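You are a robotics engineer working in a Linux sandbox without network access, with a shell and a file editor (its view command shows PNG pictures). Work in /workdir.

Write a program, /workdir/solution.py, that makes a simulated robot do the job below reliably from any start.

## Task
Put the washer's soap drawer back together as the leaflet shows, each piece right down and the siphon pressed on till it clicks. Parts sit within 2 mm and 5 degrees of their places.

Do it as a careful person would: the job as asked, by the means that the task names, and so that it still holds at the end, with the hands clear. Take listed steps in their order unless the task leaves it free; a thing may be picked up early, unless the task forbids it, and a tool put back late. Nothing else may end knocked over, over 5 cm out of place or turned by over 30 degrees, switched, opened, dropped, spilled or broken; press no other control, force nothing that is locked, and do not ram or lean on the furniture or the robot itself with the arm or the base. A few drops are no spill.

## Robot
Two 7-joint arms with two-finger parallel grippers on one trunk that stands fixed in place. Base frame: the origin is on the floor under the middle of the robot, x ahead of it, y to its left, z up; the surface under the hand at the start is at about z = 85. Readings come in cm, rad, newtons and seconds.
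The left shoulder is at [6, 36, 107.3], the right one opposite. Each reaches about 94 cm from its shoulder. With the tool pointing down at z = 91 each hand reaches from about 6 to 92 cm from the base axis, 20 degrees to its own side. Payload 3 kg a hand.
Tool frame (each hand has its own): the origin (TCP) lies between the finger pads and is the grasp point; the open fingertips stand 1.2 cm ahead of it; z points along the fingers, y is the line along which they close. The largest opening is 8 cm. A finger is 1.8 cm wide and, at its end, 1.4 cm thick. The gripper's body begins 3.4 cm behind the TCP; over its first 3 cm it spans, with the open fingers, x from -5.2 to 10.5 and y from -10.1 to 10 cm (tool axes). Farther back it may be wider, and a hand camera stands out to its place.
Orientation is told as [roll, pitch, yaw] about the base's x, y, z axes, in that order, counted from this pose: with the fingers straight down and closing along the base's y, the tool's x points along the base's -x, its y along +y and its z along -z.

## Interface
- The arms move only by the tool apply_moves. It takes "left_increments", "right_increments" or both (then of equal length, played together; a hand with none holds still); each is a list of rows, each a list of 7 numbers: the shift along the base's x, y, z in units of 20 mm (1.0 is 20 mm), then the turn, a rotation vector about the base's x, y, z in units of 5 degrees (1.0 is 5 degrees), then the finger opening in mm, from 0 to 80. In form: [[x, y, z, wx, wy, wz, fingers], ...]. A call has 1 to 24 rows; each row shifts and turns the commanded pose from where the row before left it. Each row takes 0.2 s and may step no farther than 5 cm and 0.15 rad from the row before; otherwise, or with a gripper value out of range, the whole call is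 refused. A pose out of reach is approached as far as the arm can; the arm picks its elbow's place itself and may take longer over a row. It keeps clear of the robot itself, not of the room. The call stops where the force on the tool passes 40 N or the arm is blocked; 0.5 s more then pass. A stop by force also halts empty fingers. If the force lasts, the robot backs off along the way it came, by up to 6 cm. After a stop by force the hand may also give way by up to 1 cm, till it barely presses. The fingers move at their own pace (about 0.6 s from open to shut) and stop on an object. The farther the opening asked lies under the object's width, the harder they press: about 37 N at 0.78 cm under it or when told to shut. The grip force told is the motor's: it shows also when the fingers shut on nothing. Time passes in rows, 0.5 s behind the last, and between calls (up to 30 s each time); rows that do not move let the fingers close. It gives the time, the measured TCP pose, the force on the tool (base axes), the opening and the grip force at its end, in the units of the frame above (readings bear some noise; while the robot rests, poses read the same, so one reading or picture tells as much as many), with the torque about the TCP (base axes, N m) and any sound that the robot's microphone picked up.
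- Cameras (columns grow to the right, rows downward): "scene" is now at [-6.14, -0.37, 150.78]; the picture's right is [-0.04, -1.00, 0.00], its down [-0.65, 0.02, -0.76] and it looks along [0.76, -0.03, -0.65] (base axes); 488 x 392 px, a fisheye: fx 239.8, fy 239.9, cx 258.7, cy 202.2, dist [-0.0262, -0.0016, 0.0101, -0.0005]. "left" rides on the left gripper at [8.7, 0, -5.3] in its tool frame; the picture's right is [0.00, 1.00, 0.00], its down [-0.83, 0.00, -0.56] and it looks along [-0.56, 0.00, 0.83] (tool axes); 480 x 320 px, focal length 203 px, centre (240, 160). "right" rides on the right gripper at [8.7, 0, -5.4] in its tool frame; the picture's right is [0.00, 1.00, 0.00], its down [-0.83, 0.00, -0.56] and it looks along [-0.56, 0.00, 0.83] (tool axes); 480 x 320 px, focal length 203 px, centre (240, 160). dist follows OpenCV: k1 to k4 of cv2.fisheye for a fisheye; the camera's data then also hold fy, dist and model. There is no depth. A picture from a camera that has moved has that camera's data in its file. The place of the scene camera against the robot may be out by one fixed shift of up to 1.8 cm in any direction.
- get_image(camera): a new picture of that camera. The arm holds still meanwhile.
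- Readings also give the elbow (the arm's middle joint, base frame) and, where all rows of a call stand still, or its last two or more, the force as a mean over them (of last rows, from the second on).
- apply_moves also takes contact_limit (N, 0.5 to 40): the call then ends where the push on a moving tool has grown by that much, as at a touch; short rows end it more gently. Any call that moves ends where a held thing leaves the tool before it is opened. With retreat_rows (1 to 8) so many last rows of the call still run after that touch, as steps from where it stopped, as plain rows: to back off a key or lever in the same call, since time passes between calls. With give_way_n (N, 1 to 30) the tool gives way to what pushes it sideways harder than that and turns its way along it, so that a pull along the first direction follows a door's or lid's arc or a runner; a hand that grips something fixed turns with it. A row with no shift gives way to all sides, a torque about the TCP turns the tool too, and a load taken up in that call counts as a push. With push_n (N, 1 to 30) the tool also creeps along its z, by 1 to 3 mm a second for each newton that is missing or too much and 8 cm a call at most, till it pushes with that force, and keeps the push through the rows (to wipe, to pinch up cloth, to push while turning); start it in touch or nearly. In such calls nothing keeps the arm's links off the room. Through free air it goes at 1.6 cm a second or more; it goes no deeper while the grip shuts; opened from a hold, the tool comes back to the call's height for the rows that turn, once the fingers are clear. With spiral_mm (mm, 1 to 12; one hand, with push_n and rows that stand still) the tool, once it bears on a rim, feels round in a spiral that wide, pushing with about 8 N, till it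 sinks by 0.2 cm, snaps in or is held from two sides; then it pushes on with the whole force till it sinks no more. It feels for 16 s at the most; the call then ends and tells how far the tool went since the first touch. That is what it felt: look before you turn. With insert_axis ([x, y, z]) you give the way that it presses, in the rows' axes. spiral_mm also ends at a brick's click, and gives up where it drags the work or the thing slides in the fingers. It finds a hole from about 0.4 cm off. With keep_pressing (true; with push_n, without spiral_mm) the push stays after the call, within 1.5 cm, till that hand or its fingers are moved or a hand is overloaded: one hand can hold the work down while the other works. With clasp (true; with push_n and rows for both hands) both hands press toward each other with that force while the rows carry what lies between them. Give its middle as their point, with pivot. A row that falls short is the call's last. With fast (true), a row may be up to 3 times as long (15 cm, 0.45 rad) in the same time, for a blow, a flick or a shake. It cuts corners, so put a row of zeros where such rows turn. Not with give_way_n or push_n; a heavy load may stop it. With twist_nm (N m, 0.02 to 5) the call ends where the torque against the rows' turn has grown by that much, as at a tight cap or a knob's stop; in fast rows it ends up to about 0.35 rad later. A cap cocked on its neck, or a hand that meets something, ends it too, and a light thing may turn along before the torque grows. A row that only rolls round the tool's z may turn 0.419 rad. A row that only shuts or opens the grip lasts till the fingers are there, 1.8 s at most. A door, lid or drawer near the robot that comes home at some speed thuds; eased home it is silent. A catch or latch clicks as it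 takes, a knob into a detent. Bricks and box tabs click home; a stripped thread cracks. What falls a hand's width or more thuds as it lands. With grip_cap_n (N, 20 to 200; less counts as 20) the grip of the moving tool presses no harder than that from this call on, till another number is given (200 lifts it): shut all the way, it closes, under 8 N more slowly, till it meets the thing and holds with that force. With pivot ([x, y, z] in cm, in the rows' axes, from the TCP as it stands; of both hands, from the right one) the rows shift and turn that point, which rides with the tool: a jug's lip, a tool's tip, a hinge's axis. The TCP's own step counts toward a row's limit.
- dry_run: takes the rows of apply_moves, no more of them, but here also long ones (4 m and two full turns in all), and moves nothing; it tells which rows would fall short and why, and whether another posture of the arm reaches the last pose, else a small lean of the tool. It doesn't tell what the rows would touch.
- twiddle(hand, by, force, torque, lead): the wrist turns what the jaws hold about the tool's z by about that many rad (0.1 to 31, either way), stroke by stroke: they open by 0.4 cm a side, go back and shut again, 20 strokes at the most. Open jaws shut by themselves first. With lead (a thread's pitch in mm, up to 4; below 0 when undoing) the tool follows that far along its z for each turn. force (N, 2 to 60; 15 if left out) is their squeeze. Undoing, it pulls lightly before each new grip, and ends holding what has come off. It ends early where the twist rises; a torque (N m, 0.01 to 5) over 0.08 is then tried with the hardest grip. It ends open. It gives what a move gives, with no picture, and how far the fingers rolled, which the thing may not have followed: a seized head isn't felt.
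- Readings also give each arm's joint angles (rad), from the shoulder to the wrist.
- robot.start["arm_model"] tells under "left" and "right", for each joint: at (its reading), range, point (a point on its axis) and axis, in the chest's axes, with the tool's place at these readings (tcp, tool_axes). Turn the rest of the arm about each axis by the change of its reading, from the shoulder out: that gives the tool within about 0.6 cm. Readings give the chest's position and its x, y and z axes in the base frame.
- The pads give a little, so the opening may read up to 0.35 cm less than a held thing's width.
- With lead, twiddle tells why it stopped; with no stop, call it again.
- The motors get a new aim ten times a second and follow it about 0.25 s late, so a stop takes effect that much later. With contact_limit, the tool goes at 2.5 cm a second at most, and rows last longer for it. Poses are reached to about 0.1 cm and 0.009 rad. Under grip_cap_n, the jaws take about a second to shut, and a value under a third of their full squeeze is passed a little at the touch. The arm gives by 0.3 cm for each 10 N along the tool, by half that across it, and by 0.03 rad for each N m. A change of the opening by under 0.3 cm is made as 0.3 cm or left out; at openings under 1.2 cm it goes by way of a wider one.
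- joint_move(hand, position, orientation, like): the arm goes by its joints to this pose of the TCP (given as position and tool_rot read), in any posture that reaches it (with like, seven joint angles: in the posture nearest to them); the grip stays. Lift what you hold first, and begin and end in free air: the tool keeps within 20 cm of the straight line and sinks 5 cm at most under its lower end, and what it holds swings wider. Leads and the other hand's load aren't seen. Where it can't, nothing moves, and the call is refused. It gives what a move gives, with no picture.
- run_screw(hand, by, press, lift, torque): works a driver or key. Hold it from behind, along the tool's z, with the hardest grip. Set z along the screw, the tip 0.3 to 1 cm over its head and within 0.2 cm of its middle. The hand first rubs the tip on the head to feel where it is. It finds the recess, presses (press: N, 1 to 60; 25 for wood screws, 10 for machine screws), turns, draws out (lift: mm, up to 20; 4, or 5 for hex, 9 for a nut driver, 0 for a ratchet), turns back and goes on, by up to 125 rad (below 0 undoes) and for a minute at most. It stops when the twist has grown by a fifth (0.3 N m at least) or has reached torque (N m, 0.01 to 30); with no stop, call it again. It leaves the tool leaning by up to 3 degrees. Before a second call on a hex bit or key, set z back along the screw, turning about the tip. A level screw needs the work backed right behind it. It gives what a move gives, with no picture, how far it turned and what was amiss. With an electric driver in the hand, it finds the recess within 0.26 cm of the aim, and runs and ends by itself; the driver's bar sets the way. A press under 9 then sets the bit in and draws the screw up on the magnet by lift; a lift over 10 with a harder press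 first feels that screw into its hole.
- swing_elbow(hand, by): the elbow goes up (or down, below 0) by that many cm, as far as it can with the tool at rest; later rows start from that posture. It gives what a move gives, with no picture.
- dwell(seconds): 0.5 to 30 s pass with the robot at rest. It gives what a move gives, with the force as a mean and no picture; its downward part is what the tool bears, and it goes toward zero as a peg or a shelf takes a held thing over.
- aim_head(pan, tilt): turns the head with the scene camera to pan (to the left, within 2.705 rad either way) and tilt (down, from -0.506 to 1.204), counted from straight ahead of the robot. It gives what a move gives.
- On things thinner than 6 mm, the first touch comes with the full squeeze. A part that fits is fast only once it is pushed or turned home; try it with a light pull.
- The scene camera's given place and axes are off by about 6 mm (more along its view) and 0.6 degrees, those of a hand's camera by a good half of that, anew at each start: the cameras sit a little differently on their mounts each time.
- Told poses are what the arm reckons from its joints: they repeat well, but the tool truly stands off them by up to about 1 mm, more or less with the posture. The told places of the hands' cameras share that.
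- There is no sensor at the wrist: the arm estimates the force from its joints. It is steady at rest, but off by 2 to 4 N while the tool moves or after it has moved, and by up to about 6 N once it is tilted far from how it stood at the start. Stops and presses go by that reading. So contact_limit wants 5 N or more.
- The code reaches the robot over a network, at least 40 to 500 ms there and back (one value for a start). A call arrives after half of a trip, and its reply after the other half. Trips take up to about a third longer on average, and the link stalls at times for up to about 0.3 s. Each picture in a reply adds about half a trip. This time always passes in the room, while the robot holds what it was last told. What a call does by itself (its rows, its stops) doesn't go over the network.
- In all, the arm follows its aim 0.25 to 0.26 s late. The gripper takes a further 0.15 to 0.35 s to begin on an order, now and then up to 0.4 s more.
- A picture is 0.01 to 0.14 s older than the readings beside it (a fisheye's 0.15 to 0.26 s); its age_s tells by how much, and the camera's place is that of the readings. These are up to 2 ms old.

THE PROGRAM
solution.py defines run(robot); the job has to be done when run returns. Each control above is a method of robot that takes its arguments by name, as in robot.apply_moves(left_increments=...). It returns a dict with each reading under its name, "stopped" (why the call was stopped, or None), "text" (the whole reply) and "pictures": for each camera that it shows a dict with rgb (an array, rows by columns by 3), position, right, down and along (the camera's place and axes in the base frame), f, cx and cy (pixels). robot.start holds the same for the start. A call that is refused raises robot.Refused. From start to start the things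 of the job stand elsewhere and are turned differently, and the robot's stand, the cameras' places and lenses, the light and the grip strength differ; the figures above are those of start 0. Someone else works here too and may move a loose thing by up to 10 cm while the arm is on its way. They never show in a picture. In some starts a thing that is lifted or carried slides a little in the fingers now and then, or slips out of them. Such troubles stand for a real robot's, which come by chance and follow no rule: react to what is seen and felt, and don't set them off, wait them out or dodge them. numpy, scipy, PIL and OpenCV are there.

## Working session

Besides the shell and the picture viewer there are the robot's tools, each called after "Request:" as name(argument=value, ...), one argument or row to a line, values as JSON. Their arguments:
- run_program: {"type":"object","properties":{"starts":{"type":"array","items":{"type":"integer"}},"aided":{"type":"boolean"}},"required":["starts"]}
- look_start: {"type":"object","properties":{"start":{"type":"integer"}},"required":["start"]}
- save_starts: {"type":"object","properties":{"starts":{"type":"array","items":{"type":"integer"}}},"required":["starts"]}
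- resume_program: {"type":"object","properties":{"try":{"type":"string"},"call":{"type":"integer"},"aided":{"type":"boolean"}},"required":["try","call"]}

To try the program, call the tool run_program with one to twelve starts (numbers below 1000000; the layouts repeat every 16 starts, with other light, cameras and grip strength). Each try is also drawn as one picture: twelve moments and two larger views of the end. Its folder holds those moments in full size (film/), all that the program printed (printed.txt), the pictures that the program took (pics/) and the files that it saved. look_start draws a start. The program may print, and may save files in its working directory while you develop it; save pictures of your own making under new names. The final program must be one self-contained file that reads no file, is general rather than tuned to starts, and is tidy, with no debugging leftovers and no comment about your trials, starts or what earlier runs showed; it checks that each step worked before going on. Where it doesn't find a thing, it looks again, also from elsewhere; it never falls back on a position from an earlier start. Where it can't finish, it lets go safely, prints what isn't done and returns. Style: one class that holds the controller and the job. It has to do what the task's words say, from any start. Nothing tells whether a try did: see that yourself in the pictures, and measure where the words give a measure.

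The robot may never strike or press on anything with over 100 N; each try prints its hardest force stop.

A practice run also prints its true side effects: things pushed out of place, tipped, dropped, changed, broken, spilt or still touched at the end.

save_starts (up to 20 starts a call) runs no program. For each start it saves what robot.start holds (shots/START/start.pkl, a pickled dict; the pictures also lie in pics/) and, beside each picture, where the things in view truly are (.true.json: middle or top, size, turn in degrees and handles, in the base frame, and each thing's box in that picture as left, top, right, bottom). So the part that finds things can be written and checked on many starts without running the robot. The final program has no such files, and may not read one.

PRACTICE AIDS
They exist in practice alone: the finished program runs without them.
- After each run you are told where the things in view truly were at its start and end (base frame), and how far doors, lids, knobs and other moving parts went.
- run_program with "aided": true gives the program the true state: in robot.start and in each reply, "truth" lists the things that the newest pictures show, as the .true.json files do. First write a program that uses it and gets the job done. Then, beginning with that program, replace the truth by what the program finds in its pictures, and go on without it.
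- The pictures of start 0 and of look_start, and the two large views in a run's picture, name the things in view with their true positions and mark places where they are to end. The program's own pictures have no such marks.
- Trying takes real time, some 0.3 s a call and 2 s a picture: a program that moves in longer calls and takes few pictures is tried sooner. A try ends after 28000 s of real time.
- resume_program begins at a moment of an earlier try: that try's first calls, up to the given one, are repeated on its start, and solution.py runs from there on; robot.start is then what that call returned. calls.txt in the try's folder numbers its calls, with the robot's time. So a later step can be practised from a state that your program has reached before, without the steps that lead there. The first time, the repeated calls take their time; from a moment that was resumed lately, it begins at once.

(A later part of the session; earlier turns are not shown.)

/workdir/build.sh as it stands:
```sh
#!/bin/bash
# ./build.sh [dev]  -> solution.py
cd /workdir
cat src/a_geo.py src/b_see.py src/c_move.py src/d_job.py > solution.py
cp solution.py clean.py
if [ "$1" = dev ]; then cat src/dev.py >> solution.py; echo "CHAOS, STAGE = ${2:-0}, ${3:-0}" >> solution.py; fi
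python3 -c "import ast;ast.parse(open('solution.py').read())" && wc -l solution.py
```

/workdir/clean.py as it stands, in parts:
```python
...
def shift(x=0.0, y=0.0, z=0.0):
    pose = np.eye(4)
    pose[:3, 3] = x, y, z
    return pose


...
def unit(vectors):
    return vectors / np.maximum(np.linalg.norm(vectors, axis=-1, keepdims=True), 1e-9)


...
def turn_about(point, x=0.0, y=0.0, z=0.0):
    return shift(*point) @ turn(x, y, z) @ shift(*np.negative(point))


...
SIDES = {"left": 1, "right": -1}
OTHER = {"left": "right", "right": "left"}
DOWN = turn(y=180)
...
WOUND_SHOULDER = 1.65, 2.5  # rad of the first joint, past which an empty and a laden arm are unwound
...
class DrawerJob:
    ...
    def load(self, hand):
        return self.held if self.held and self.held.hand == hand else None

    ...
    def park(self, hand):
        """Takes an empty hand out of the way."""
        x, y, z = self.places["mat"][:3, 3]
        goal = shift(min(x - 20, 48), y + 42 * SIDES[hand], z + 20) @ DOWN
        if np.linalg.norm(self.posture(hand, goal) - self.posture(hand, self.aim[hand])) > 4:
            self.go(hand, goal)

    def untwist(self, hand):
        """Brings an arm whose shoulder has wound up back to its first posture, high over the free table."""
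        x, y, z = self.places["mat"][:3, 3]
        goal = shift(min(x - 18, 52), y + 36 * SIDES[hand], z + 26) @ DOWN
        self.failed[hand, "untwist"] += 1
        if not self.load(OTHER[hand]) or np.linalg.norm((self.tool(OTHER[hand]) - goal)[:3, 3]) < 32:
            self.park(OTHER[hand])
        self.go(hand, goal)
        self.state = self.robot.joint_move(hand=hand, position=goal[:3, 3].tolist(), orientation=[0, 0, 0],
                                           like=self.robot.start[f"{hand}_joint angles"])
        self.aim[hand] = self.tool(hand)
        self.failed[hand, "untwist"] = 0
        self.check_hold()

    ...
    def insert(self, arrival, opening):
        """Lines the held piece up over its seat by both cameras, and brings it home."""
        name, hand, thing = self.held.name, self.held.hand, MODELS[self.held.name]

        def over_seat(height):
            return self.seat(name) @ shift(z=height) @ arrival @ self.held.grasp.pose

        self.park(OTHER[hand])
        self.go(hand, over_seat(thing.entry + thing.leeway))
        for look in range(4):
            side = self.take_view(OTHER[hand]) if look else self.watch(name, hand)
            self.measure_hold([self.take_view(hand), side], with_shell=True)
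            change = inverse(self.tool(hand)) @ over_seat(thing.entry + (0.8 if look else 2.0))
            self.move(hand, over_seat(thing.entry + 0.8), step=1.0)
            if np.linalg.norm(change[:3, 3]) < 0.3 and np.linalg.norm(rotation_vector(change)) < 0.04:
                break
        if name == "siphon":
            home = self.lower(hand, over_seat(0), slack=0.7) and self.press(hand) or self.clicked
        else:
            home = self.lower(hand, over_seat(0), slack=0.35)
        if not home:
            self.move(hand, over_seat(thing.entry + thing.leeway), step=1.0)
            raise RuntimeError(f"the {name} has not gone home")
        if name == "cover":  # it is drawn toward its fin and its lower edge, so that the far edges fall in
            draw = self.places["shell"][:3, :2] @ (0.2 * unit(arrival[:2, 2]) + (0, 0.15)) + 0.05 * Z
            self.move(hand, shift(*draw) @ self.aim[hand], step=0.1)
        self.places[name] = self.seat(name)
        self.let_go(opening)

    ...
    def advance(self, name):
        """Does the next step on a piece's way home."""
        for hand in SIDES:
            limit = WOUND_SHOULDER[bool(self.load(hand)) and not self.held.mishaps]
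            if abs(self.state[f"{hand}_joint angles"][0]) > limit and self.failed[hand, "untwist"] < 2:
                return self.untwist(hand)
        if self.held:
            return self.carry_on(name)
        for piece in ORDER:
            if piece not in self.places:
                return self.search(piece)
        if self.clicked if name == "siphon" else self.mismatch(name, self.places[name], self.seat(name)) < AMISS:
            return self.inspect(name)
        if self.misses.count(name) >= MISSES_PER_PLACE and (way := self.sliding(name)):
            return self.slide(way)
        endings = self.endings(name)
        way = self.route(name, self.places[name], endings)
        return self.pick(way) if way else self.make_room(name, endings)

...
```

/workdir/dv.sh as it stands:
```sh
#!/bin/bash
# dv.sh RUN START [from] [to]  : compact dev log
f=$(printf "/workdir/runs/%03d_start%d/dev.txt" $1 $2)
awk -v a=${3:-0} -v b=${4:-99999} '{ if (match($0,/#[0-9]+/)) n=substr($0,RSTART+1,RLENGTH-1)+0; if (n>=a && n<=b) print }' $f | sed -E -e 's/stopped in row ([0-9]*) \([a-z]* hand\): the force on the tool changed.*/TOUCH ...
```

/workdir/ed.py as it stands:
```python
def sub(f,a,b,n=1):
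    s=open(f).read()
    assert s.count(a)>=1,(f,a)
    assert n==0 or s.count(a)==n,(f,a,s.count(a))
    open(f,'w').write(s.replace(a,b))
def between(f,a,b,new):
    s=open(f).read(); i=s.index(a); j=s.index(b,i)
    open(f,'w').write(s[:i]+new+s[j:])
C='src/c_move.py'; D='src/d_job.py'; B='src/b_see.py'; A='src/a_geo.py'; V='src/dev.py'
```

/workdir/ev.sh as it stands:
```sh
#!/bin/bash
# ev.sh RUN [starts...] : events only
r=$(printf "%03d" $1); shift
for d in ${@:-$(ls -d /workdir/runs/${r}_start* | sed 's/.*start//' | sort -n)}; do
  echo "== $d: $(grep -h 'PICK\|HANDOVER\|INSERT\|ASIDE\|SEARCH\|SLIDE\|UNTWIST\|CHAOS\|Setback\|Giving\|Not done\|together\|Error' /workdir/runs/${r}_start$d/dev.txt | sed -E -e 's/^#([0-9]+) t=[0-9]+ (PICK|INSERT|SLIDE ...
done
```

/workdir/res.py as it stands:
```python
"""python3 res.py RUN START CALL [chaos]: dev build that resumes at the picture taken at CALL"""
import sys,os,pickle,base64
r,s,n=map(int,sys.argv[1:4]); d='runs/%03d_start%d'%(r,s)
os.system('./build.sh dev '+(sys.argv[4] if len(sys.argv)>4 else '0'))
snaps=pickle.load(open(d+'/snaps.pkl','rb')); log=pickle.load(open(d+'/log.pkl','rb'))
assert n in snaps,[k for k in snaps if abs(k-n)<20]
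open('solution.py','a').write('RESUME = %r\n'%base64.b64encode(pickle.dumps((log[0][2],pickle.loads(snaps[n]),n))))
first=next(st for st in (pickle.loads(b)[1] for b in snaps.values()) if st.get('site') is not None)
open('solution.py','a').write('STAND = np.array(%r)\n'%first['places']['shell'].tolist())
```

```bash
cd /workdir; W=700 ./ev.sh 39 6256 6272; ./dv.sh 39 6272 222 300 | cut -c1-190; python3 - <<'EOF'
import pickle,numpy as np
np.set_printoptions(precision=0,suppress=True,linewidth=200)
for s,a,b in((6272,225,285),(6256,425,460)):
    log=pickle.load(open(f'runs/039_start{s}/log.pkl','rb'))
    print(s)
    for i,(n,k,o) in enumerate(log):
        if a<=i<=b and n=='apply_moves' and 'right_increments' in k and len(k['right_increments'])>4: print(i,np.array(o['right_position']),np.degrees(o['right_tool_rot']),np.degrees(o['right_joint angles']),np.array(o['right_elbow']))
EOF
```

```text
== 6256: 55Pgat-l 68Igat-l (gate slip) 72SEARCH 87Pgat-l 99Igat-l (gate slip) 105SEARCH 121Pgat-l 132Igat-l (gate slip) 138SEARCH 152Pgat-r 165HO 186Igat-l 219Pdiv-l 231Idiv-l 261Psip-r 276HO 294Isip-l (siphon slip) 297SEARCH 316Psip-r 328HO (siphon slip) 335SEARCH 353Psip-r 365HO 383Isip-l 420Pcov-r 435Icov-r (right hand was stopped: out of reach) 446UNTWIST 449UNTWIST (it found no way there; nothing moved) 454UNTWIST (it found no way there; nothing moved) 456ASIDE 463SEARCH 479Pcov-r 492Icov-r 528Pfro-l 542UNTWIST 545Ifro-l DONE 
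== 6272: 55Pgat-l 68Igat-l 98Pdiv-l 110Idiv-l 137Psip-r 152HO 171Isip-l 208Pcov-r 223Icov-r (cover has not gone home) 262UNTWIST (it found no way there; nothing moved) 267UNTWIST (it found no way there; nothing moved) 269ASIDE 276SEARCH 292Pcov-r 305Icov-r 341Pfro-l 355UNTWIST 358Ifro-l 377UNTWIST DONE 
#223 t=411 INSERT cover right [58.59 -8.33 93.03 -10.21 -0.15 89.96] 2.0 t0
 #233 fit 1x2 0.70 cover y-90.0 t0.4 e [-0.03 -0.02 0.11] y-90.0 t1
 #233 fit 1x2 0.70 cover y-90.0 t0.5 e [-0.03 -0.02 0.11] y-90.0 t1
 hold [0.14 0.06 0.03] [0.2 -0.17 0.04] | cover y-90.0 t0.5 e [-0.04 -0.02 0.1] y-90.0 t1
 shell y-90.0 t0.1 e [0.02 -0.08 0.12] y-90.0 t0 0.90
 #236 fit 1x2 0.69 cover y-90.1 t0.2 e [-0.12 0.01 0.08] y-90.0 t0
 #236 fit 1x2 0.69 cover y-90.1 t0.1 e [-0.12 0.01 0.09] y-90.0 t0
 hold [-0.03 -0.02 -0.06] [0.04 -0.14 0.08] | cover y-90.1 t0.1 e [-0.12 0.01 0.08] y-90.0 t0
 shell y-90.0 t0.0 e [0.06 -0.05 0.1] y-90.0 t0 0.88
 #239 right [58.64, -8.13, 96.0] F[1.6, -0.9, 1.4] gap 0.73 
 #240 right [58.64, -8.13, 96.0] F[1.5, -0.9, 1.6] gap 0.73 
 #241 right [58.64, -8.13, 96.0] F[1.5, -0.9, 1.5] gap 0.73 right hand out of reach, approached as far as the arm can: row 1 (row 1: the arm would mee
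 #244 right [58.56, -8.26, 95.89] F[0.9, -0.7, -0.1] gap 0.73 right hand out of reach, approached as far as the arm can: row 4 (row 4: the arm would m
 #247 right [58.57, -8.04, 96.47] F[-1.3, -2.5, -0.3] gap 0.73 
 #248 right [58.57, -8.05, 96.47] F[-1.2, -2.6, -0.3] gap 0.73 
 #249 right [58.57, -8.04, 96.47] F[-1.2, -2.6, -0.3] gap 0.73 right hand out of reach, approached as far as the arm can: row 1 (row 1: the arm would 
 #252 right [58.48, -8.12, 96.97] F[0.4, -1.5, -1.5] gap 0.73 
 #253 right [58.47, -8.09, 96.59] F[0.5, -2.5, -1.3] gap 0.73 
 #254 right [58.47, -8.09, 96.59] F[0.4, -2.5, -1.3] gap 0.73 right hand out of reach, approached as far as the arm can: row 1 (row 1: the arm would m
 #257 right [58.76, -8.12, 95.43] F[1.3, 0.3, 4.8] gap 0.73 right hand out of reach, approached as far as the arm can: row 8 (row 8: the arm would mee
 #260 right [58.56, -8.28, 95.77] F[0.8, -1.1, -1.7] gap 0.73 
 #261 right [58.47, -8.28, 95.78] F[0.5, -1.6, -2.1] gap 0.73 
#261 LOWERED False calls 24 off [-0.13 -0.15 2.79]
Setback: the cover has not gone home.
#262 t=486 UNTWIST right [-127.2 -17.19 155.62 109.38 -2.41 60.28 -59.7]
Setback: it found no way there; nothing moved.
#267 t=496 UNTWIST right [-135.39 59.59 141.52 148.4 -33. 85.49 25.21]
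Setback: it found no way there; nothing moved.
#269 t=498 ASIDE cover
 #274 right [37.85, -26.07, 87.54] F[0.7, -1.2, -0.4] gap 0.73 TOUCH r10
#276 t=510 SEARCH cover
 #292 fit 1x4 0.78 shell y-90.1 t0.4 e [-0.01 -0.09 0.17] y-90.0 t0
 #292 fit 45x4 0.91 cover y179.8 t0.1 e [-0.04 -0.02 0.17] y180.0 t0
 #292 fit 10x4 0.91 cover y179.8 t0.1 e [-0.04 -0.02 0.16] y180.0 t0
#292 t=535 PICK cover right cost 1.0 open 2.4 w 0.8 [37.72 -26.13 87.55 -0.1 10.04 -0.21] in piece [0. 2.26 2.44] [0. -0.17 -0.98]
 #298 fit 1x1 0.90 cover y179.9 t0.3 e [-0.04 -0.02 0.17] y180.0 t0
6272
226 [ 42. -33.  93.] [ -12.    8. -162.] [-129.   30.  121.  164.  -21.   33. -186.] [  4. -50. 137.]
227 [ 42. -15.  97.] [  1.   3. 121.] [-111.   17.  142.  149.  -19.   47.  -77.] [ 10. -41. 139.]
228 [42. -8. 99.] [ 0. 10. 90.] [-100.    8.  140.  137.  -15.   56.  -40.] [ 12. -35. 140.]
229 [59. -8. 99.] [-0. 10. 90.] [-108.  -21.  135.  110.    7.   60.  -66.] [ 17. -22. 135.]
239 [59. -8. 96.] [ 0. 11. 90.] [-132.  -19.  161.  111.   -3.   57.  -58.] [ 20. -25. 135.]
240 [59. -8. 96.] [ 0. 10. 90.] [-132.  -19.  161.  111.   -3.   57.  -58.] [ 20. -25. 135.]
244 [59. -8. 96.] [ 0. 10. 90.] [-134.  -19.  164.  111.   -5.   57.  -58.] [ 20. -25. 135.]
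247 [59. -8. 96.] [ 0. 10. 90.] [-134.  -18.  163.  111.   -5.   58.  -58.] [ 20. -25. 135.]
248 [59. -8. 96.] [ 0. 10. 90.] [-134.  -18.  163.  111.   -5.   58.  -58.] [ 20. -25. 135.]
252 [58. -8. 97.] [ 0. 11. 90.] [-131.  -18.  159.  110.   -4.   58.  -58.] [ 19. -25. 135.]
253 [58. -8. 97.] [ 0. 11. 90.] [-134.  -18.  163.  111.   -5.   58.  -58.] [ 20. -25. 135.]
254 [58. -8. 97.] [ 0. 11. 90.] [-134.  -18.  163.  111.   -5.   58.  -58.] [ 20. -25. 135.]
257 [59. -8. 95.] [ 0. 11. 90.] [-134.  -19.  163.  111.   -4.   56.  -58.] [ 20. -25. 134.]
260 [59. -8. 96.] [ 0. 10. 90.] [-134.  -19.  163.  111.   -4.   56.  -58.] [ 20. -25. 135.]
261 [58. -8. 96.] [ 0. 10. 90.] [-134.  -19.  163.  111.   -4.   56.  -58.] [ 20. -25. 135.]
262 [59. -8. 99.] [ 0. 10. 90.] [-127.  -17.  156.  109.   -2.   60.  -60.] [ 19. -25. 135.]
266 [ 39. -38. 111.] [-1.  0.  5.] [-135.   55.  143.  148.  -31.   82.   21.] [ -6. -55. 131.]
271 [ 38. -33.  91.] [ 0. 10.  0.] [-119.   32.  117.  161.  -35.   52.   31.] [  6. -52. 136.]
272 [ 38. -26.  91.] [ 0. 11.  0.] [-107.   28.  117.  159.  -29.   49.   37.] [ 10. -49. 137.]
274 [ 38. -26.  88.] [ 0. 10. -0.] [-102.   20.  111.  161.  -26.   41.   35.] [ 12. -46. 138.]
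276 [ 38. -26.  91.] [ 0. 10. -0.] [-108.   28.  119.  160.  -29.   49.   38.] [  9. -49. 137.]
283 [ 41. -29. 103.] [  7.  -6. 115.] [-95.  68. 117. 146. -48.  89. -61.] [ 11. -64. 123.]
284 [ 42. -30. 103.] [  0.  -5. 150.] [-93.  76. 116. 147. -56.  92. -93.] [ 12. -66. 118.]
6256
425 [ 53. -39. 100.] [ -5.  -6. 117.] [ -64.  -16.   57.  139.   27.   53. -142.] [ 10. -29. 139.]
426 [ 65. -34.  96.] [ -12.    7. -162.] [ -58.   24.   59.  120.  -10.   45. -193.] [ 21. -46. 135.]
431 [ 64. -33.  89.] [ -12.    7. -161.] [ -51.   31.   52.  122.  -17.   37. -190.] [ 24. -48. 132.]
432 [ 64. -33.  88.] [ -12.    7. -161.] [ -50.   32.   50.  122.  -18.   35. -189.] [ 25. -48. 131.]
438 [ 42. -33.  93.] [ -12.    7. -161.] [-125.   33.  116.  163.  -28.   34. -181.] [  4. -52. 136.]
439 [ 42. -15.  97.] [ -1.   5. 121.] [-111.   18.  141.  151.  -23.   45.  -73.] [ 10. -41. 139.]
440 [42. -8. 99.] [-4. 10. 90.] [-101.    9.  142.  139.  -20.   53.  -36.] [ 11. -36. 140.]
441 [59. -8. 99.] [-4. 10. 90.] [-108.  -19.  135.  113.    3.   54.  -63.] [ 16. -23. 135.]
453 [ 39. -38. 111.] [-1.  0.  5.] [-135.   55.  142.  149.  -31.   82.   21.] [ -6. -55. 131.]
458 [ 38. -33.  91.] [ 0.  9. -0.] [-119.   33.  117.  162.  -37.   51.   32.] [  6. -52. 136.]
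459 [ 38. -26.  91.] [1. 9. 0.] [-108.   28.  118.  160.  -30.   48.   38.] [ 10. -49. 137.]
```

```bash
cd /workdir && cat > t27.py <<'EOF'
import pickle,glob,numpy as np
from clean import *
np.set_printoptions(precision=0,suppress=True,linewidth=200)
st=pickle.load(open('shots/0/start.pkl','rb'))
def fk(h,q):
    m=st['arm_model'][h]; T=np.eye(4)
    for p,a,d in zip(m['point'],m['axis'],np.array(q)-m['at']): T=T@turn_about(p,*np.degrees(d)*unit(np.array(a)))
    t=shift(*m['tcp']); t[:3,:3]=np.array(m['tool_axes']).T
    return shift(z=107.3)@T@t
def sweep(h,a,b):
    P=np.array([fk(h,np.array(a)+(np.array(b)-a)*s)[:3,3] for s in np.linspace(0,1,30)]); return (P-P[0]).min(0),(P-P[0]).max(0)
if __name__=='__main__':
  seen=0
  for f in sorted(glob.glob('runs/0[1-3]*/log.pkl')):
    if int(f[5:8])<19: continue
    log=pickle.load(open(f,'rb')); last=None
    for n,k,o in log:
        if n=='joint_move':
            h=k['hand']; a,b=last[h+'_joint angles'],o[h+'_joint angles']
            print(f[5:18],h[0],np.array(k['position']),np.degrees(a)[:4],np.degrees(b)[:4],*sweep(h,a,b))
        if 'left_joint angles' in o: last=o
EOF
python3 t27.py | sort -k3,3 -t'[' | awk 'NR%2==0' | head -40
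```

```text
031_start321/ l [ 52.  42. 112.] [ 108.   32. -125.  128.] [  0. -17.  -7. 129.] [ -2.  -0. -16.] [0. 2. 0.]
028_start202/ l [ 47.  42. 112.] [ 127.   32. -142.  136.] [-20. -25.  10. 136.] [ -2.  -2. -19.] [0. 2. 0.]
022_start112/ r [ 37. -40. 112.] [ 129.   55. -147.  149.] [ -7. -44.   0. 151.] [ -6.  -5. -24.] [0. 4. 0.]
031_start324/ l [ 48.  27. 112.] [ 137.   36. -133.  134.] [ -5. -24.  15. 135.] [ -2.  -1. -19.] [0. 3. 0.]
028_start9012 l [ 37.  32. 112.] [ 137.   59. -142.  149.] [-27. -51.  27. 150.] [ -6.  -5. -24.] [0. 5. 0.]
025_start111/ r [ 47. -35. 112.] [ 27. -28. -22. 137.] [  3. -25.  -1. 137.] [-0. -0.  0.] [0. 0. 0.]
025_start107/ r [ 42. -35. 112.] [ 38. -41. -30. 144.] [-14. -36.  13. 145.] [-1. -0.  0.] [0. 0. 2.]
019_start45/l l [ 48.  32. 112.] [ 47. -31. -36. 136.] [ -4. -25.   8. 137.] [-0. -0.  0.] [0. 0. 2.]
039_start6256 l [ 38.  32. 112.] [ 51. -54. -33. 149.] [-14. -47.  18. 150.] [-2. -0. -0.] [0. 1. 3.]
028_start207/ l [ 47.  37. 112.] [ 64. -46. -52. 135.] [-10. -26.   8. 137.] [-2. -0.  0.] [0. 1. 5.]
039_start6272 l [ 38.  32. 112.] [ 66. -64. -42. 148.] [-27. -50.  27. 150.] [-4. -1.  0.] [0. 2. 6.]
019_start12/l l [ 47.  32. 112.] [ 80. -54. -56. 133.] [-15. -27.  18. 137.] [-4. -0.  0.] [0. 2. 9.]
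022_start7777 l [ 47.  32. 112.] [-102.   53.  124.  134.] [ -4. -25.   9. 137.] [ -5.  -5. -21.] [0. 1. 0.]
030_start4018 r [ 52. -30. 112.] [-104.   35.  122.  127.] [ 14. -17.  -6. 129.] [ -2.  -0. -17.] [0. 3. 0.]
019_start12/l l [ 47.  32. 112.] [-107.   47.  127.  134.] [-15. -26.  18. 137.] [ -4.  -4. -19.] [0. 1. 0.]
031_start329/ r [ 52. -35. 112.] [-114.   32.  125.  129.] [  1. -17.   0. 130.] [ -2.  -0. -16.] [0. 2. 0.]
032_start324/ l [ 47.  27. 112.] [-118.   33.  138.  135.] [-12. -26.  21. 136.] [ -2.  -2. -18.] [0. 1. 0.]
031_start321/ r [ 52. -30. 112.] [-121.   25.  135.  129.] [  8. -16.  -1. 129.] [ -1.  -0. -15.] [0. 1. 0.]
030_start4018 l [ 52.  42. 112.] [-123.   32.  125.  128.] [-11. -17.   3. 129.] [ -1.  -2. -16.] [0. 0. 0.]
028_start9012 l [ 37.  32. 112.] [-126.   56.  145.  149.] [-27. -50.  27. 150.] [ -7.  -4. -22.] [0. 4. 0.]
030_start202/ r [ 47. -30. 112.] [-127.   32.  142.  136.] [  8. -25.   1. 136.] [ -2.  -1. -19.] [0. 2. 0.]
030_start9012 l [ 37.  32. 112.] [-127.   56.  145.  149.] [-27. -51.  27. 150.] [ -7.  -4. -22.] [0. 4. 0.]
039_start6137 r [ 52. -35. 112.] [-128.   25.  135.  129.] [ -6. -17.   6. 130.] [ -1.  -1. -15.] [0. 1. 0.]
031_start333/ l [ 48.  32. 112.] [-129.   32.  142.  136.] [-21. -27.  23. 136.] [ -2.  -2. -18.] [0. 2. 0.]
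019_start22/l l [ 52.  32. 112.] [-130.   23.  139.  129.] [  4. -17.   1. 130.] [ -1.  -1. -14.] [0. 1. 0.]
028_start9012 l [ 37.  32. 112.] [-130.   54.  147.  149.] [-27. -50.  27. 150.] [ -7.  -4. -22.] [0. 4. 0.]
028_start203/ r [ 42. -35. 112.] [-131.   47.  141.  143.] [-12. -36.  12. 145.] [ -5.  -3. -22.] [0. 4. 0.]
028_start110/ r [ 52. -40. 112.] [-132.   25.  133.  129.] [ -0. -17.  -4. 130.] [ -1.  -0. -15.] [0. 2. 0.]
039_start6086 r [ 52. -40. 112.] [-132.   26.  133.  129.] [ -1. -17.  -4. 129.] [ -1.  -0. -15.] [0. 2. 0.]
025_start107/ r [ 42. -35. 112.] [-132.   46.  142.  143.] [-14. -36.  13. 144.] [ -5.  -2. -22.] [0. 4. 0.]
022_start110/ r [ 52. -40. 112.] [-133.   25.  134.  129.] [ -0. -17.  -4. 129.] [ -1.  -1. -15.] [0. 2. 0.]
030_start207/ r [ 47. -35. 112.] [-133.   34.  141.  136.] [-22. -27.  21. 137.] [ -3.  -1. -18.] [0. 2. 0.]
019_start12/l r [ 47. -40. 112.] [-133.   36.  136.  136.] [-15. -25.   8. 137.] [ -3.  -1. -19.] [0. 3. 0.]
039_start6272 r [ 38. -40. 112.] [-133.   61.  140.  148.] [-28. -46.  17. 150.] [ -7.  -3. -23.] [0. 6. 0.]
019_start45/l r [ 48. -40. 112.] [-134.   36.  136.  136.] [ -1. -24.  -4. 137.] [ -3.  -1. -19.] [0. 3. 0.]
019_start12/l r [ 47. -40. 112.] [-135.   35.  138.  136.] [-15. -25.   9. 137.] [ -3.  -1. -19.] [0. 3. 0.]
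019_start33/l l [ 52.  42. 112.] [-136.   24.  134.  128.] [-11. -17.   4. 129.] [ -1.  -1. -14.] [0. 0. 0.]
028_start205/ r [ 48. -40. 112.] [-136.   35.  138.  136.] [  0. -25.  -5. 137.] [ -3.  -1. -19.] [0. 3. 0.]
030_start9012 r [ 37. -40. 112.] [-136.   59.  141.  149.] [-30. -47.  18. 151.] [ -7.  -3. -23.] [0. 6. 0.]
032_start324/ r [ 47. -45. 112.] [-137.   37.  133.  134.] [ -7. -24.  -5. 136.] [ -2.  -1. -19.] [0. 3. 0.]
```

```bash
cd /workdir && cat > p.py <<'EOF'
from ed import *
sub(C,'''        goal = shift(min(x - 18, 52), y + 36 * SIDES[hand], z + 26) @ DOWN''','''        goal = shift(min(x - 10, 54), y + 36 * SIDES[hand], z + 30) @ DOWN''')
EOF
PYTHONPATH=. python3 p.py && python3 res.py 39 6272 236 && grep -n "get_image" runs/039_start6272/calls.txt | sed -n 30,40p
```

```text
1935 solution.py
181:181 338.5 s get_image
182:182 338.7 s get_image
201:201 368.8 s get_image
205:205 375.9 s get_image
208:208 381.1 s get_image
216:216 399.6 s get_image
232:232 430.7 s get_image
233:233 431.0 s get_image
235:235 433.5 s get_image
236:236 433.7 s get_image
281:281 515.5 s get_image
```

Request:
resume_program(
  try="039_start6272",
  call=236,
  aided=true,
)

```text
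start 6272: the program ran to its end; ended at 709 s after 158 calls; force stops 0; side effects: none; picture: runs/040_start6272/film.png
truly, at the start (base frame, cm): liquid gate middle [50.3, 11.5, 89.4], turned -90.0 degrees; drawer divider middle [58.8, 11.5, 89.4], turned -90.0 degrees; softener cover middle [66.2, -31.9, 86.8], turned 20.0 degrees; drawer front middle [49.9, 19.7, 89.6], turned 135.0 degrees; softener siphon middle [53.3, -24.9, 87.0], turned 168.0 degrees; button press lever middle [79.3, -20.1, 114.2], turned to -0.0 degrees (shut 0.0, open 45.0); leaflet middle [71.7, 10.0, 99.7], turned -90.0 degrees; press ram middle [80.0, -17.0, 99.8], slid to -0.0 (shut 0.0, open 5.2); ultrasonic timer middle [75.7, -41.5, 89.6], turned to 0.0 degrees (shut 0.0, open 270.0); soap drawer shell middle [55.5, -5.2, 88.6], turned -90.0 degrees; button blank middle [51.0, -53.0, 85.9], turned -90.0 degrees; laundry brush middle [51.0, 33.0, 87.1], turned -80.0 degrees; belt buckle middle [55.5, -54.0, 85.7], turned -90.0 degrees; drawer kit board middle [55.5, -4.0, 86.2], turned -90.0 degrees; button blank middle [51.0, -57.0, 85.9], turned -90.0 degrees; button tray middle [53.0, -57.0, 86.2], turned -90.0 degrees
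truly, at the end (base frame, cm): liquid gate middle [53.2, -8.7, 89.8], turned -90.0 degrees; drawer divider middle [58.4, -5.2, 89.8], turned -90.0 degrees; softener cover middle [58.6, -10.5, 91.7], turned -90.0 degrees; drawer front middle [55.5, 5.3, 89.8], turned -90.0 degrees; softener siphon middle [58.5, -12.4, 90.1], turned -177.0 degrees; laundry brush middle [51.0, 33.0, 87.1], turned -80.0 degrees; button blank middle [51.0, -53.0, 85.9], turned -90.0 degrees; laundry soap bar middle [51.0, 50.0, 86.7], turned -75.0 degrees; button blank middle [51.0, -57.0, 85.9], turned -90.0 degrees; button tray middle [53.0, -57.0, 86.2], turned -90.0 degrees; button blank middle [51.0, -61.0, 85.9], turned -90.0 degrees; belt buckle middle [55.5, -54.0, 85.7], turned -90.0 degrees; belt buckle middle [55.5, -60.0, 85.7], turned -90.0 degrees; ink pad middle [51.5, -73.0, 85.8], turned -90.0 degrees; plastic jug middle [53.0, 65.9, 91.3], turned 90.0 degrees; ultrasonic timer middle [75.7, -41.5, 89.6], turned to 0.0 degrees (shut 0.0, open 270.0)
truly, parts that move: button press lever turns from 0 (shut) to 45 (open) degrees: -0 at the start, -0 to -0 on the way, -0 at the end; press ram slides from 0 (shut) to 52 (open) mm: -0 at the start, -0 to -0 on the way, -0 at the end; ultrasonic timer turns from 0 (shut) to 270 (open) degrees: 0 at the start, 0 to 0 on the way, 0 at the end; laundry scale tare button slides from 0 (shut) to 2 (open) mm: -0 at the start, -0 to -0 on the way, -0 at the end
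[252] Setback: the cover has not gone home.
[258] Setback: it found no way there; nothing moved.
[392] The drawer is back together.
[392] cpu 13 calls 392 pictures 22
```

```bash
cd /workdir && W=700 ./ev.sh 40 6272; grep -A1 UNTWIST runs/040_start6272/dev.txt | cut -c1-130; ./dv.sh 40 6272 236 300 | grep -v "fit\|hold\|shell" | cut -c1-150 | head -30; grep -h "would mee" runs/040_start6272/dev.txt | head -1;  python3 - <<'EOF'
import pickle,numpy as np
log=pickle.load(open('runs/040_start6272/log.pkl','rb'))
for n,k,o in log:
    if 'out of reach' in o.get('text',''): print([l for l in o['text'].split('\n') if 'reach' in l]); break
EOF
```

```text
== 6272: 236Icov-r (cover has not gone home) 252UNTWIST (it found no way there; nothing moved) 258UNTWIST (it found no way there; nothing moved) 260ASIDE 266SEARCH 282Pcov-r 295Icov-r 336Pfro-l 350UNTWIST 353Ifro-l 372UNTWIST DONE 
#252 t=454 UNTWIST right [-125.31  -17.59  153.5   109.21   -1.09   60.5   -60.68]
Setback: it found no way there; nothing moved.
#258 t=467 UNTWIST right [-133.73   41.2   139.57  133.33  -25.61   81.19   17.82]
Setback: it found no way there; nothing moved.
--
#350 t=623 UNTWIST right [-142.61   65.6   132.58  155.62  -42.28   82.68   19.71]
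   now [-11.8  -29.51   4.93 134.42   2.52  74.89  -8.42] 6, 0.044, 1.307, -0.147] right_elbow: [-2.1, -33.6, 138.89] chest positi
--
#372 t=666 UNTWIST left [ 146.39  -25.5  -110.81  122.78  -42.     46.98   61.02]
   now [-10.08 -30.19  13.12 134.3    6.88  75.52  -0.52]  2.777, -0.049, 1.127, -0.283] right_elbow: [-9.49, -32.41, 135.81] ches
#236 t=433 INSERT cover right [58.59 -8.12 93.06 -10.43 0.22 90.01] 2.0 t0
 #250 right [58.65, -8.11, 94.44] F[0.3, -3.4, -0.8] gap 0.73 
 #251 right [58.66, -8.12, 94.45] F[0.4, -3.4, -0.8] gap 0.73 
#251 LOWERED False calls 3 off [0.02 0.03 1.44]
Setback: the cover has not gone home.
#252 t=454 UNTWIST right [-125.31 -17.59 153.5 109.21 -1.09 60.5 -60.68]
Setback: it found no way there; nothing moved.
#258 t=467 UNTWIST right [-133.73 41.2 139.57 133.33 -25.61 81.19 17.82]
Setback: it found no way there; nothing moved.
#260 t=468 ASIDE cover
 #264 right [37.84, -26.19, 87.58] F[1.6, -1.4, -0.4] gap 0.73 TOUCH r10
#266 t=479 SEARCH cover
#282 t=504 PICK cover right cost 1.0 open 2.4 w 0.8 [37.74 -26.2 87.55 -0.75 10.08 -0.29] in piece [0. 2.26 2.44] [0. -0.17 -0.98]
 #291 right [37.75, -26.16, 89.05] F[1.7, -0.8, -0.7] gap 2.4 
 #292 right [37.71, -26.17, 87.52] F[2.0, -0.8, -0.2] gap 2.4 
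#295 t=536 INSERT cover right [58.52 -8.27 93. -10.07 0.01 90.] 2.0 t0
```

```bash
cd /workdir && cat > t28.py <<'EOF'
from t27 import *
for f in sorted(glob.glob('runs/0[1-4]*/log.pkl')):
    if int(f[5:8])<14: continue
    log=pickle.load(open(f,'rb')); last=None
    for n,k,o in log:
        if n=='joint_move':
            h=k['hand']; a,b=last[h+'_joint angles'],o[h+'_joint angles']
            if last[h+'_grip_force']>10: print(f[5:18],h[0],np.array(k['position']),np.degrees(a),np.degrees(b),'grip',last[h+'_grip_force'],'t %.1f'%(o['time']-last['time']))
            elif abs(a[0])>2.2 and 'e' not in dir(): e=1; print('empty',np.degrees(a),np.degrees(b),o['time']-last['time'])
        if 'left_joint angles' in o: last=o
EOF
python3 t28.py; grep -c "found no way" runs/0*/dev.txt runs/0*/printed.txt 2>/dev/null | grep -v ":0"
```

```text
014_start0/lo l [ 38.  21. 112.] [ 60. -43. -28. 146. -20.  75.  44.] [ 23. -38.   2. 147.   1.  71.  24.] grip 36.9 t 1.9
014_start10/l l [ 48.  31. 112.] [ 52. -32. -39. 136. -21.  72.  25.] [  1. -25.   6. 137.   2.  68.   5.] grip 32.0 t 2.3
014_start10/l r [ 48. -19. 112.] [ 137.   36. -125.  130.   30.   75.   -3.] [ 12. -19.   9. 132.   3.  68.  20.] grip 23.2 t 5.0
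014_start13/l l [ 47.  21. 112.] [ 50. -23. -27. 133. -11.  69.  29.] [ 12. -21.   7. 133.   2.  67.  18.] grip 27.0 t 1.9
014_start15/l l [ 47.  26. 112.] [ 54. -29. -36. 135. -17.  70.  28.] [-11. -25.  22. 135.  10.  68.   5.] grip 36.9 t 2.8
014_start4/lo l [ 47.  16. 112.] [ 67. -22. -37. 129. -14.  69.  37.] [ 16. -17.   9. 130.   3.  67.  23.] grip 38.1 t 2.3
empty [-128.   21.  141.  129.  -14.   69.   21.] [  4. -16.   5. 129.   1.  68.   8.] 5.099999999999909
014_start6/lo l [ 52.  21. 112.] [-56. -33.  63. 124.  30.  75.  -6.] [  1. -14.  16. 125.   4.  68.  15.] grip 31.0 t 2.8
016_start10/l l [ 48.  31. 112.] [ 58. -35. -43. 136. -24.  73.  28.] [  1. -25.   5. 137.   2.  68.   5.] grip 31.4 t 2.4
016_start43/l r [ 43. -24. 112.] [-41. -49.  47. 140.  34.  80. -12.] [-13. -35.  27. 142.  16.  71.   4.] grip 25.3 t 1.5
019_start12/l l [ 47.  32. 112.] [ 80. -54. -56. 133. -43.  87.  42.] [-15. -27.  18. 137.   8.  69.  -1.] grip 44.9 t 3.4
019_start33/l l [ 52.  42. 112.] [-73. -33.  56. 128.  28.  74. -30.] [-11. -16.   3. 129.   1.  67.  -8.] grip 27.8 t 2.5
019_start45/l l [ 48.  32. 112.] [ 47. -31. -36. 136. -19.  71.  22.] [ -4. -25.   8. 137.   3.  67.   3.] grip 25.1 t 2.3
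022_start9012 r [ 37. -40. 112.] [-137.   58.  142.  149.  -32.   85.   24.] [-31. -47.  19. 150.  14.  76. -21.] grip 20.5 t 4.8
025_start111/ r [ 47. -35. 112.] [ 27. -28. -22. 137. -11.  69.  11.] [  3. -25.  -1. 137.  -1.  69.   2.] grip 24.2 t 1.8
028_start207/ l [ 47.  37. 112.] [ 64. -46. -52. 135. -35.  80.  29.] [-10. -26.   8. 137.   3.  68.  -4.] grip 17.9 t 2.9
028_start7777 r [ 47. -40. 112.] [-133.   36.  136.  136.  -25.   74.   16.] [-19. -25.  11. 137.   5.  68. -10.] grip 30.0 t 4.9
runs/039_start6256/dev.txt:2
runs/039_start6272/dev.txt:2
runs/040_start6272/dev.txt:2
runs/033_start4256/printed.txt:2
runs/034_start4256/printed.txt:8
runs/039_start6256/printed.txt:1
runs/039_start6272/printed.txt:1
runs/040_start6272/printed.txt:1
```

```bash
cd /workdir && python3 - <<'EOF'
import pickle,numpy as np,glob,collections,re
np.set_printoptions(precision=0,suppress=True,linewidth=200)
for r in ('039_start6272','039_start6256'):
  log=pickle.load(open(f'runs/{r}/log.pkl','rb'))
  for i,(n,k,o) in enumerate(log):
    if 'out of reach' in o.get('text',''):
        print(r,i,[l[:260] for l in o['text'].split('\n') if 'reach' in l]); print('  left',o['left_position'],np.degrees(o['left_tool_rot']),np.degrees(o['left_joint angles']),o['left_elbow'],'right',np.degrees(o['right_joint angles']),o['right_elbow']); break
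C=collections.Counter()
for f in glob.glob('runs/0[1-4]*/log.pkl'):
    if int(f[5:8])<19: continue
    for n,k,o in pickle.load(open(f,'rb')):
        for m in re.finditer(r'\(row \d+: ([^;]*)',o.get('text','')): C[n,re.sub(r'\(1 is.*','',m[1])]+=1
for k,v in C.most_common(): print(v,k)
EOF
```

```text
039_start6272 241 ['right hand out of reach, approached as far as the arm can: row 1 (row 1: the arm would meet the other arm; short by 3.6 cm and 0.0 rad)']
  left [39.92, 0.62, 109.61] [ -0. -35. -30.] [ 65. -24. -19. 149. -42.  25.  49.] [6.0, 42.32, 139.41] right [-132.  -19.  161.  111.   -3.   57.  -58.] [19.81, -24.7, 134.7]
039_start6256 446 ['right hand out of reach, approached as far as the arm can: row 4 (row 4: the arm would meet the other arm; short by 0.4 cm and 0.0 rad)']
  left [50.8, 3.68, 107.35] [ -0. -35. -60.] [106. -29. -73. 140. -29.  20.  -8.] [17.09, 46.39, 136.19] right [-132.  -16.  161.  115.   -6.   51.  -56.] [18.79, -25.69, 135.5]
12 ('dry_run', 'the arm would meet the other arm')
9 ('dry_run', 'joint 1 at its end ')
6 ('apply_moves', 'the arm would meet the other arm')
```

```bash
cd /workdir && cat > p.py <<'EOF'
from ed import *
sub(C,'''        goal = shift(min(x - 10, 54), y + 36 * SIDES[hand], z + 30) @ DOWN
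        self.failed[hand, "untwist"] += 1
''','''        goal = shift(min(x - 18, 52), y + 36 * SIDES[hand], z + 26) @ DOWN
        tries = hand, "untwist", bool(self.load(hand))
        self.failed[tries] += 1
''')
sub(C,'''        self.failed[hand, "untwist"] = 0
''','''        self.failed[tries] = 0
''')
sub(D,'''            limit = WOUND_SHOULDER[bool(self.load(hand)) and not self.held.mishaps]
            if abs(self.state[f"{hand}_joint angles"][0]) > limit and self.failed[hand, "untwist"] < 2:
''','''            laden = bool(self.load(hand))
            limit = WOUND_SHOULDER[laden and not self.held.mishaps]
            if abs(self.state[f"{hand}_joint angles"][0]) > limit and self.failed[hand, "untwist", laden] < 2:
''')
sub(D,'''                break
        if name == "siphon":
''','''                break
        self.park(OTHER[hand])
        if name == "siphon":
''')
EOF
PYTHONPATH=. python3 p.py && python3 res.py 39 6272 236
```

```text
1938 solution.py
```

Request:
resume_program(
  try="039_start6272",
  call=236,
  aided=true,
)

```text
start 6272: the program ran to its end; ended at 624 s after 103 calls; force stops 0; side effects: none; picture: runs/041_start6272/film.png
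truly, at the start (base frame, cm): liquid gate middle [50.3, 11.5, 89.4], turned -90.0 degrees; drawer divider middle [58.8, 11.5, 89.4], turned -90.0 degrees; softener cover middle [66.2, -31.9, 86.8], turned 20.0 degrees; drawer front middle [49.9, 19.7, 89.6], turned 135.0 degrees; softener siphon middle [53.3, -24.9, 87.0], turned 168.0 degrees; button press lever middle [79.3, -20.1, 114.2], turned to -0.0 degrees (shut 0.0, open 45.0); leaflet middle [71.7, 10.0, 99.7], turned -90.0 degrees; press ram middle [80.0, -17.0, 99.8], slid to -0.0 (shut 0.0, open 5.2); ultrasonic timer middle [75.7, -41.5, 89.6], turned to 0.0 degrees (shut 0.0, open 270.0); soap drawer shell middle [55.5, -5.2, 88.6], turned -90.0 degrees; button blank middle [51.0, -53.0, 85.9], turned -90.0 degrees; laundry brush middle [51.0, 33.0, 87.1], turned -80.0 degrees; belt buckle middle [55.5, -54.0, 85.7], turned -90.0 degrees; drawer kit board middle [55.5, -4.0, 86.2], turned -90.0 degrees; button blank middle [51.0, -57.0, 85.9], turned -90.0 degrees; button tray middle [53.0, -57.0, 86.2], turned -90.0 degrees
truly, at the end (base frame, cm): liquid gate middle [53.2, -8.7, 89.8], turned -90.0 degrees; drawer divider middle [58.5, -5.2, 89.8], turned -90.0 degrees; softener cover middle [58.5, -10.3, 91.7], turned -90.0 degrees; drawer front middle [55.5, 5.3, 89.8], turned -90.0 degrees; softener siphon middle [58.5, -12.4, 90.1], turned -177.0 degrees; laundry brush middle [51.0, 33.0, 87.1], turned -80.0 degrees; button blank middle [51.0, -53.0, 85.9], turned -90.0 degrees; laundry soap bar middle [51.0, 50.0, 86.7], turned -75.0 degrees; button blank middle [51.0, -57.0, 85.9], turned -90.0 degrees; button tray middle [53.0, -57.0, 86.2], turned -90.0 degrees; button blank middle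 [51.0, -61.0, 85.9], turned -90.0 degrees; belt buckle middle [55.5, -54.0, 85.7], turned -90.0 degrees; belt buckle middle [55.5, -60.0, 85.7], turned -90.0 degrees; ink pad middle [51.5, -73.0, 85.8], turned -90.0 degrees; plastic jug middle [53.0, 65.9, 91.3], turned 90.0 degrees; ultrasonic timer middle [75.7, -41.5, 89.6], turned to 0.0 degrees (shut 0.0, open 270.0)
truly, parts that move: button press lever turns from 0 (shut) to 45 (open) degrees: -0 at the start, -0 to -0 on the way, -0 at the end; press ram slides from 0 (shut) to 52 (open) mm: -0 at the start, -0 to -0 on the way, -0 at the end; ultrasonic timer turns from 0 (shut) to 270 (open) degrees: 0 at the start, 0 to 0 on the way, 0 at the end
[339] The drawer is back together.
[339] cpu 5 calls 339 pictures 13
```

```bash
cd /workdir && W=700 ./ev.sh 41 6272; ./dv.sh 41 6272 236 275 | grep -v "fit\|hold\|shell" | cut -c1-150 | head -20; python3 - <<'EOF'
import pickle,numpy as np
np.set_printoptions(precision=0,suppress=True,linewidth=200)
log=pickle.load(open('runs/041_start6272/log.pkl','rb'))
for i,(n,k,o) in enumerate(log):
    if 236<i<262 and n=='apply_moves': print(i,list(k)[0][0],np.array(o['left_position']),np.array(o['right_position']).round(1),np.degrees(o['right_joint angles']),np.array(o['right_elbow']))
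EOF
```

```text
== 6272: 236Icov-r 268UNTWIST 282Pfro-l 297UNTWIST 300Ifro-l 322UNTWIST DONE 
#236 t=433 INSERT cover right [58.59 -8.12 93.06 -10.43 0.22 90.01] 2.0 t0
 #252 right [58.6, -8.15, 93.97] F[0.7, -2.8, 1.4] gap 0.73 
 #253 right [58.65, -8.09, 93.65] F[-1.5, -1.4, 0.8] gap 0.73 TOUCH r7
 #256 right [58.6, -8.3, 93.92] F[0.0, -0.4, 1.0] gap 0.73 
 #257 right [58.63, -8.3, 93.64] F[0.8, -4.0, -0.1] gap 0.73 TOUCH r7
 #260 right [58.61, -8.06, 93.87] F[2.5, -1.4, -0.3] gap 0.73 
 #261 right [58.62, -8.03, 93.61] F[0.1, -0.6, -0.3] gap 0.73 TOUCH r6
 #264 right [58.45, -8.19, 93.96] F[0.8, -2.1, -0.7] gap 0.73 
 #265 right [58.49, -8.16, 93.05] F[0.4, -1.4, 1.8] gap 0.73 TOUCH r10
#265 LOWERED True calls 15 off [-0.13 -0.01 0.02]
#268 t=476 UNTWIST right [-109.78 -23.61 136.42 110.01 8.59 58.5 -66.52]
 now [-28.19 -46.29 16.9 150.11 12.38 75.52 -19.82] 8, -0.346] right_elbow: [-8.21, -25.7, 134.8] chest position: [-0.01, 0.01, 107.29] chest axes: [[
238 l [ 36.  38. 106.] [59. -8. 96.] [-132.  -19.  161.  111.   -4.   57.  -58.] [ 20. -25. 135.]
240 r [ 36.  38. 106.] [59. -8. 99.] [-127.  -17.  156.  109.   -2.   61.  -60.] [ 19. -25. 135.]
242 l [ 40.   1. 110.] [59. -8. 99.] [-127.  -17.  156.  109.   -2.   61.  -60.] [ 19. -25. 135.]
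245 r [ 40.   1. 110.] [59. -8. 96.] [-130.  -19.  159.  111.   -3.   57.  -59.] [ 19. -25. 135.]
248 r [ 40.   1. 110.] [59. -8. 96.] [-130.  -19.  158.  111.   -3.   57.  -59.] [ 19. -25. 135.]
250 l [ 35.  38. 106.] [59. -8. 96.] [-130.  -19.  158.  111.   -3.   57.  -59.] [ 19. -25. 135.]
251 r [ 35.  38. 106.] [59. -8. 96.] [-127.  -19.  156.  111.   -2.   57.  -60.] [ 19. -24. 135.]
252 r [ 35.  38. 106.] [59. -8. 94.] [-113.  -25.  140.  111.    8.   55.  -66.] [ 18. -21. 133.]
253 r [ 35.  38. 106.] [59. -8. 94.] [-113.  -25.  140.  111.    9.   55.  -67.] [ 18. -20. 133.]
254 r [ 35.  38. 106.] [59. -8. 94.] [-113.  -25.  140.  111.    8.   56.  -66.] [ 18. -21. 133.]
255 r [ 35.  38. 106.] [58. -8. 94.] [-113.  -25.  140.  111.    8.   55.  -67.] [ 18. -21. 133.]
256 r [ 35.  38. 106.] [59. -8. 94.] [-113.  -25.  140.  111.    9.   55.  -67.] [ 18. -20. 133.]
257 r [ 35.  38. 106.] [59. -8. 94.] [-113.  -25.  140.  111.    9.   55.  -67.] [ 18. -20. 133.]
258 r [ 35.  38. 106.] [59. -8. 94.] [-112.  -25.  139.  111.    9.   55.  -67.] [ 18. -21. 133.]
259 r [ 35.  38. 106.] [59. -8. 94.] [-112.  -25.  139.  111.    8.   55.  -67.] [ 18. -21. 133.]
260 r [ 35.  38. 106.] [59. -8. 94.] [-112.  -25.  139.  112.    9.   54.  -67.] [ 18. -20. 133.]
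261 r [ 35.  38. 106.] [59. -8. 94.] [-112.  -25.  139.  112.    9.   54.  -67.] [ 18. -20. 133.]
```

```bash
cd /workdir; ./build.sh dev
```

```text
1938 solution.py
```

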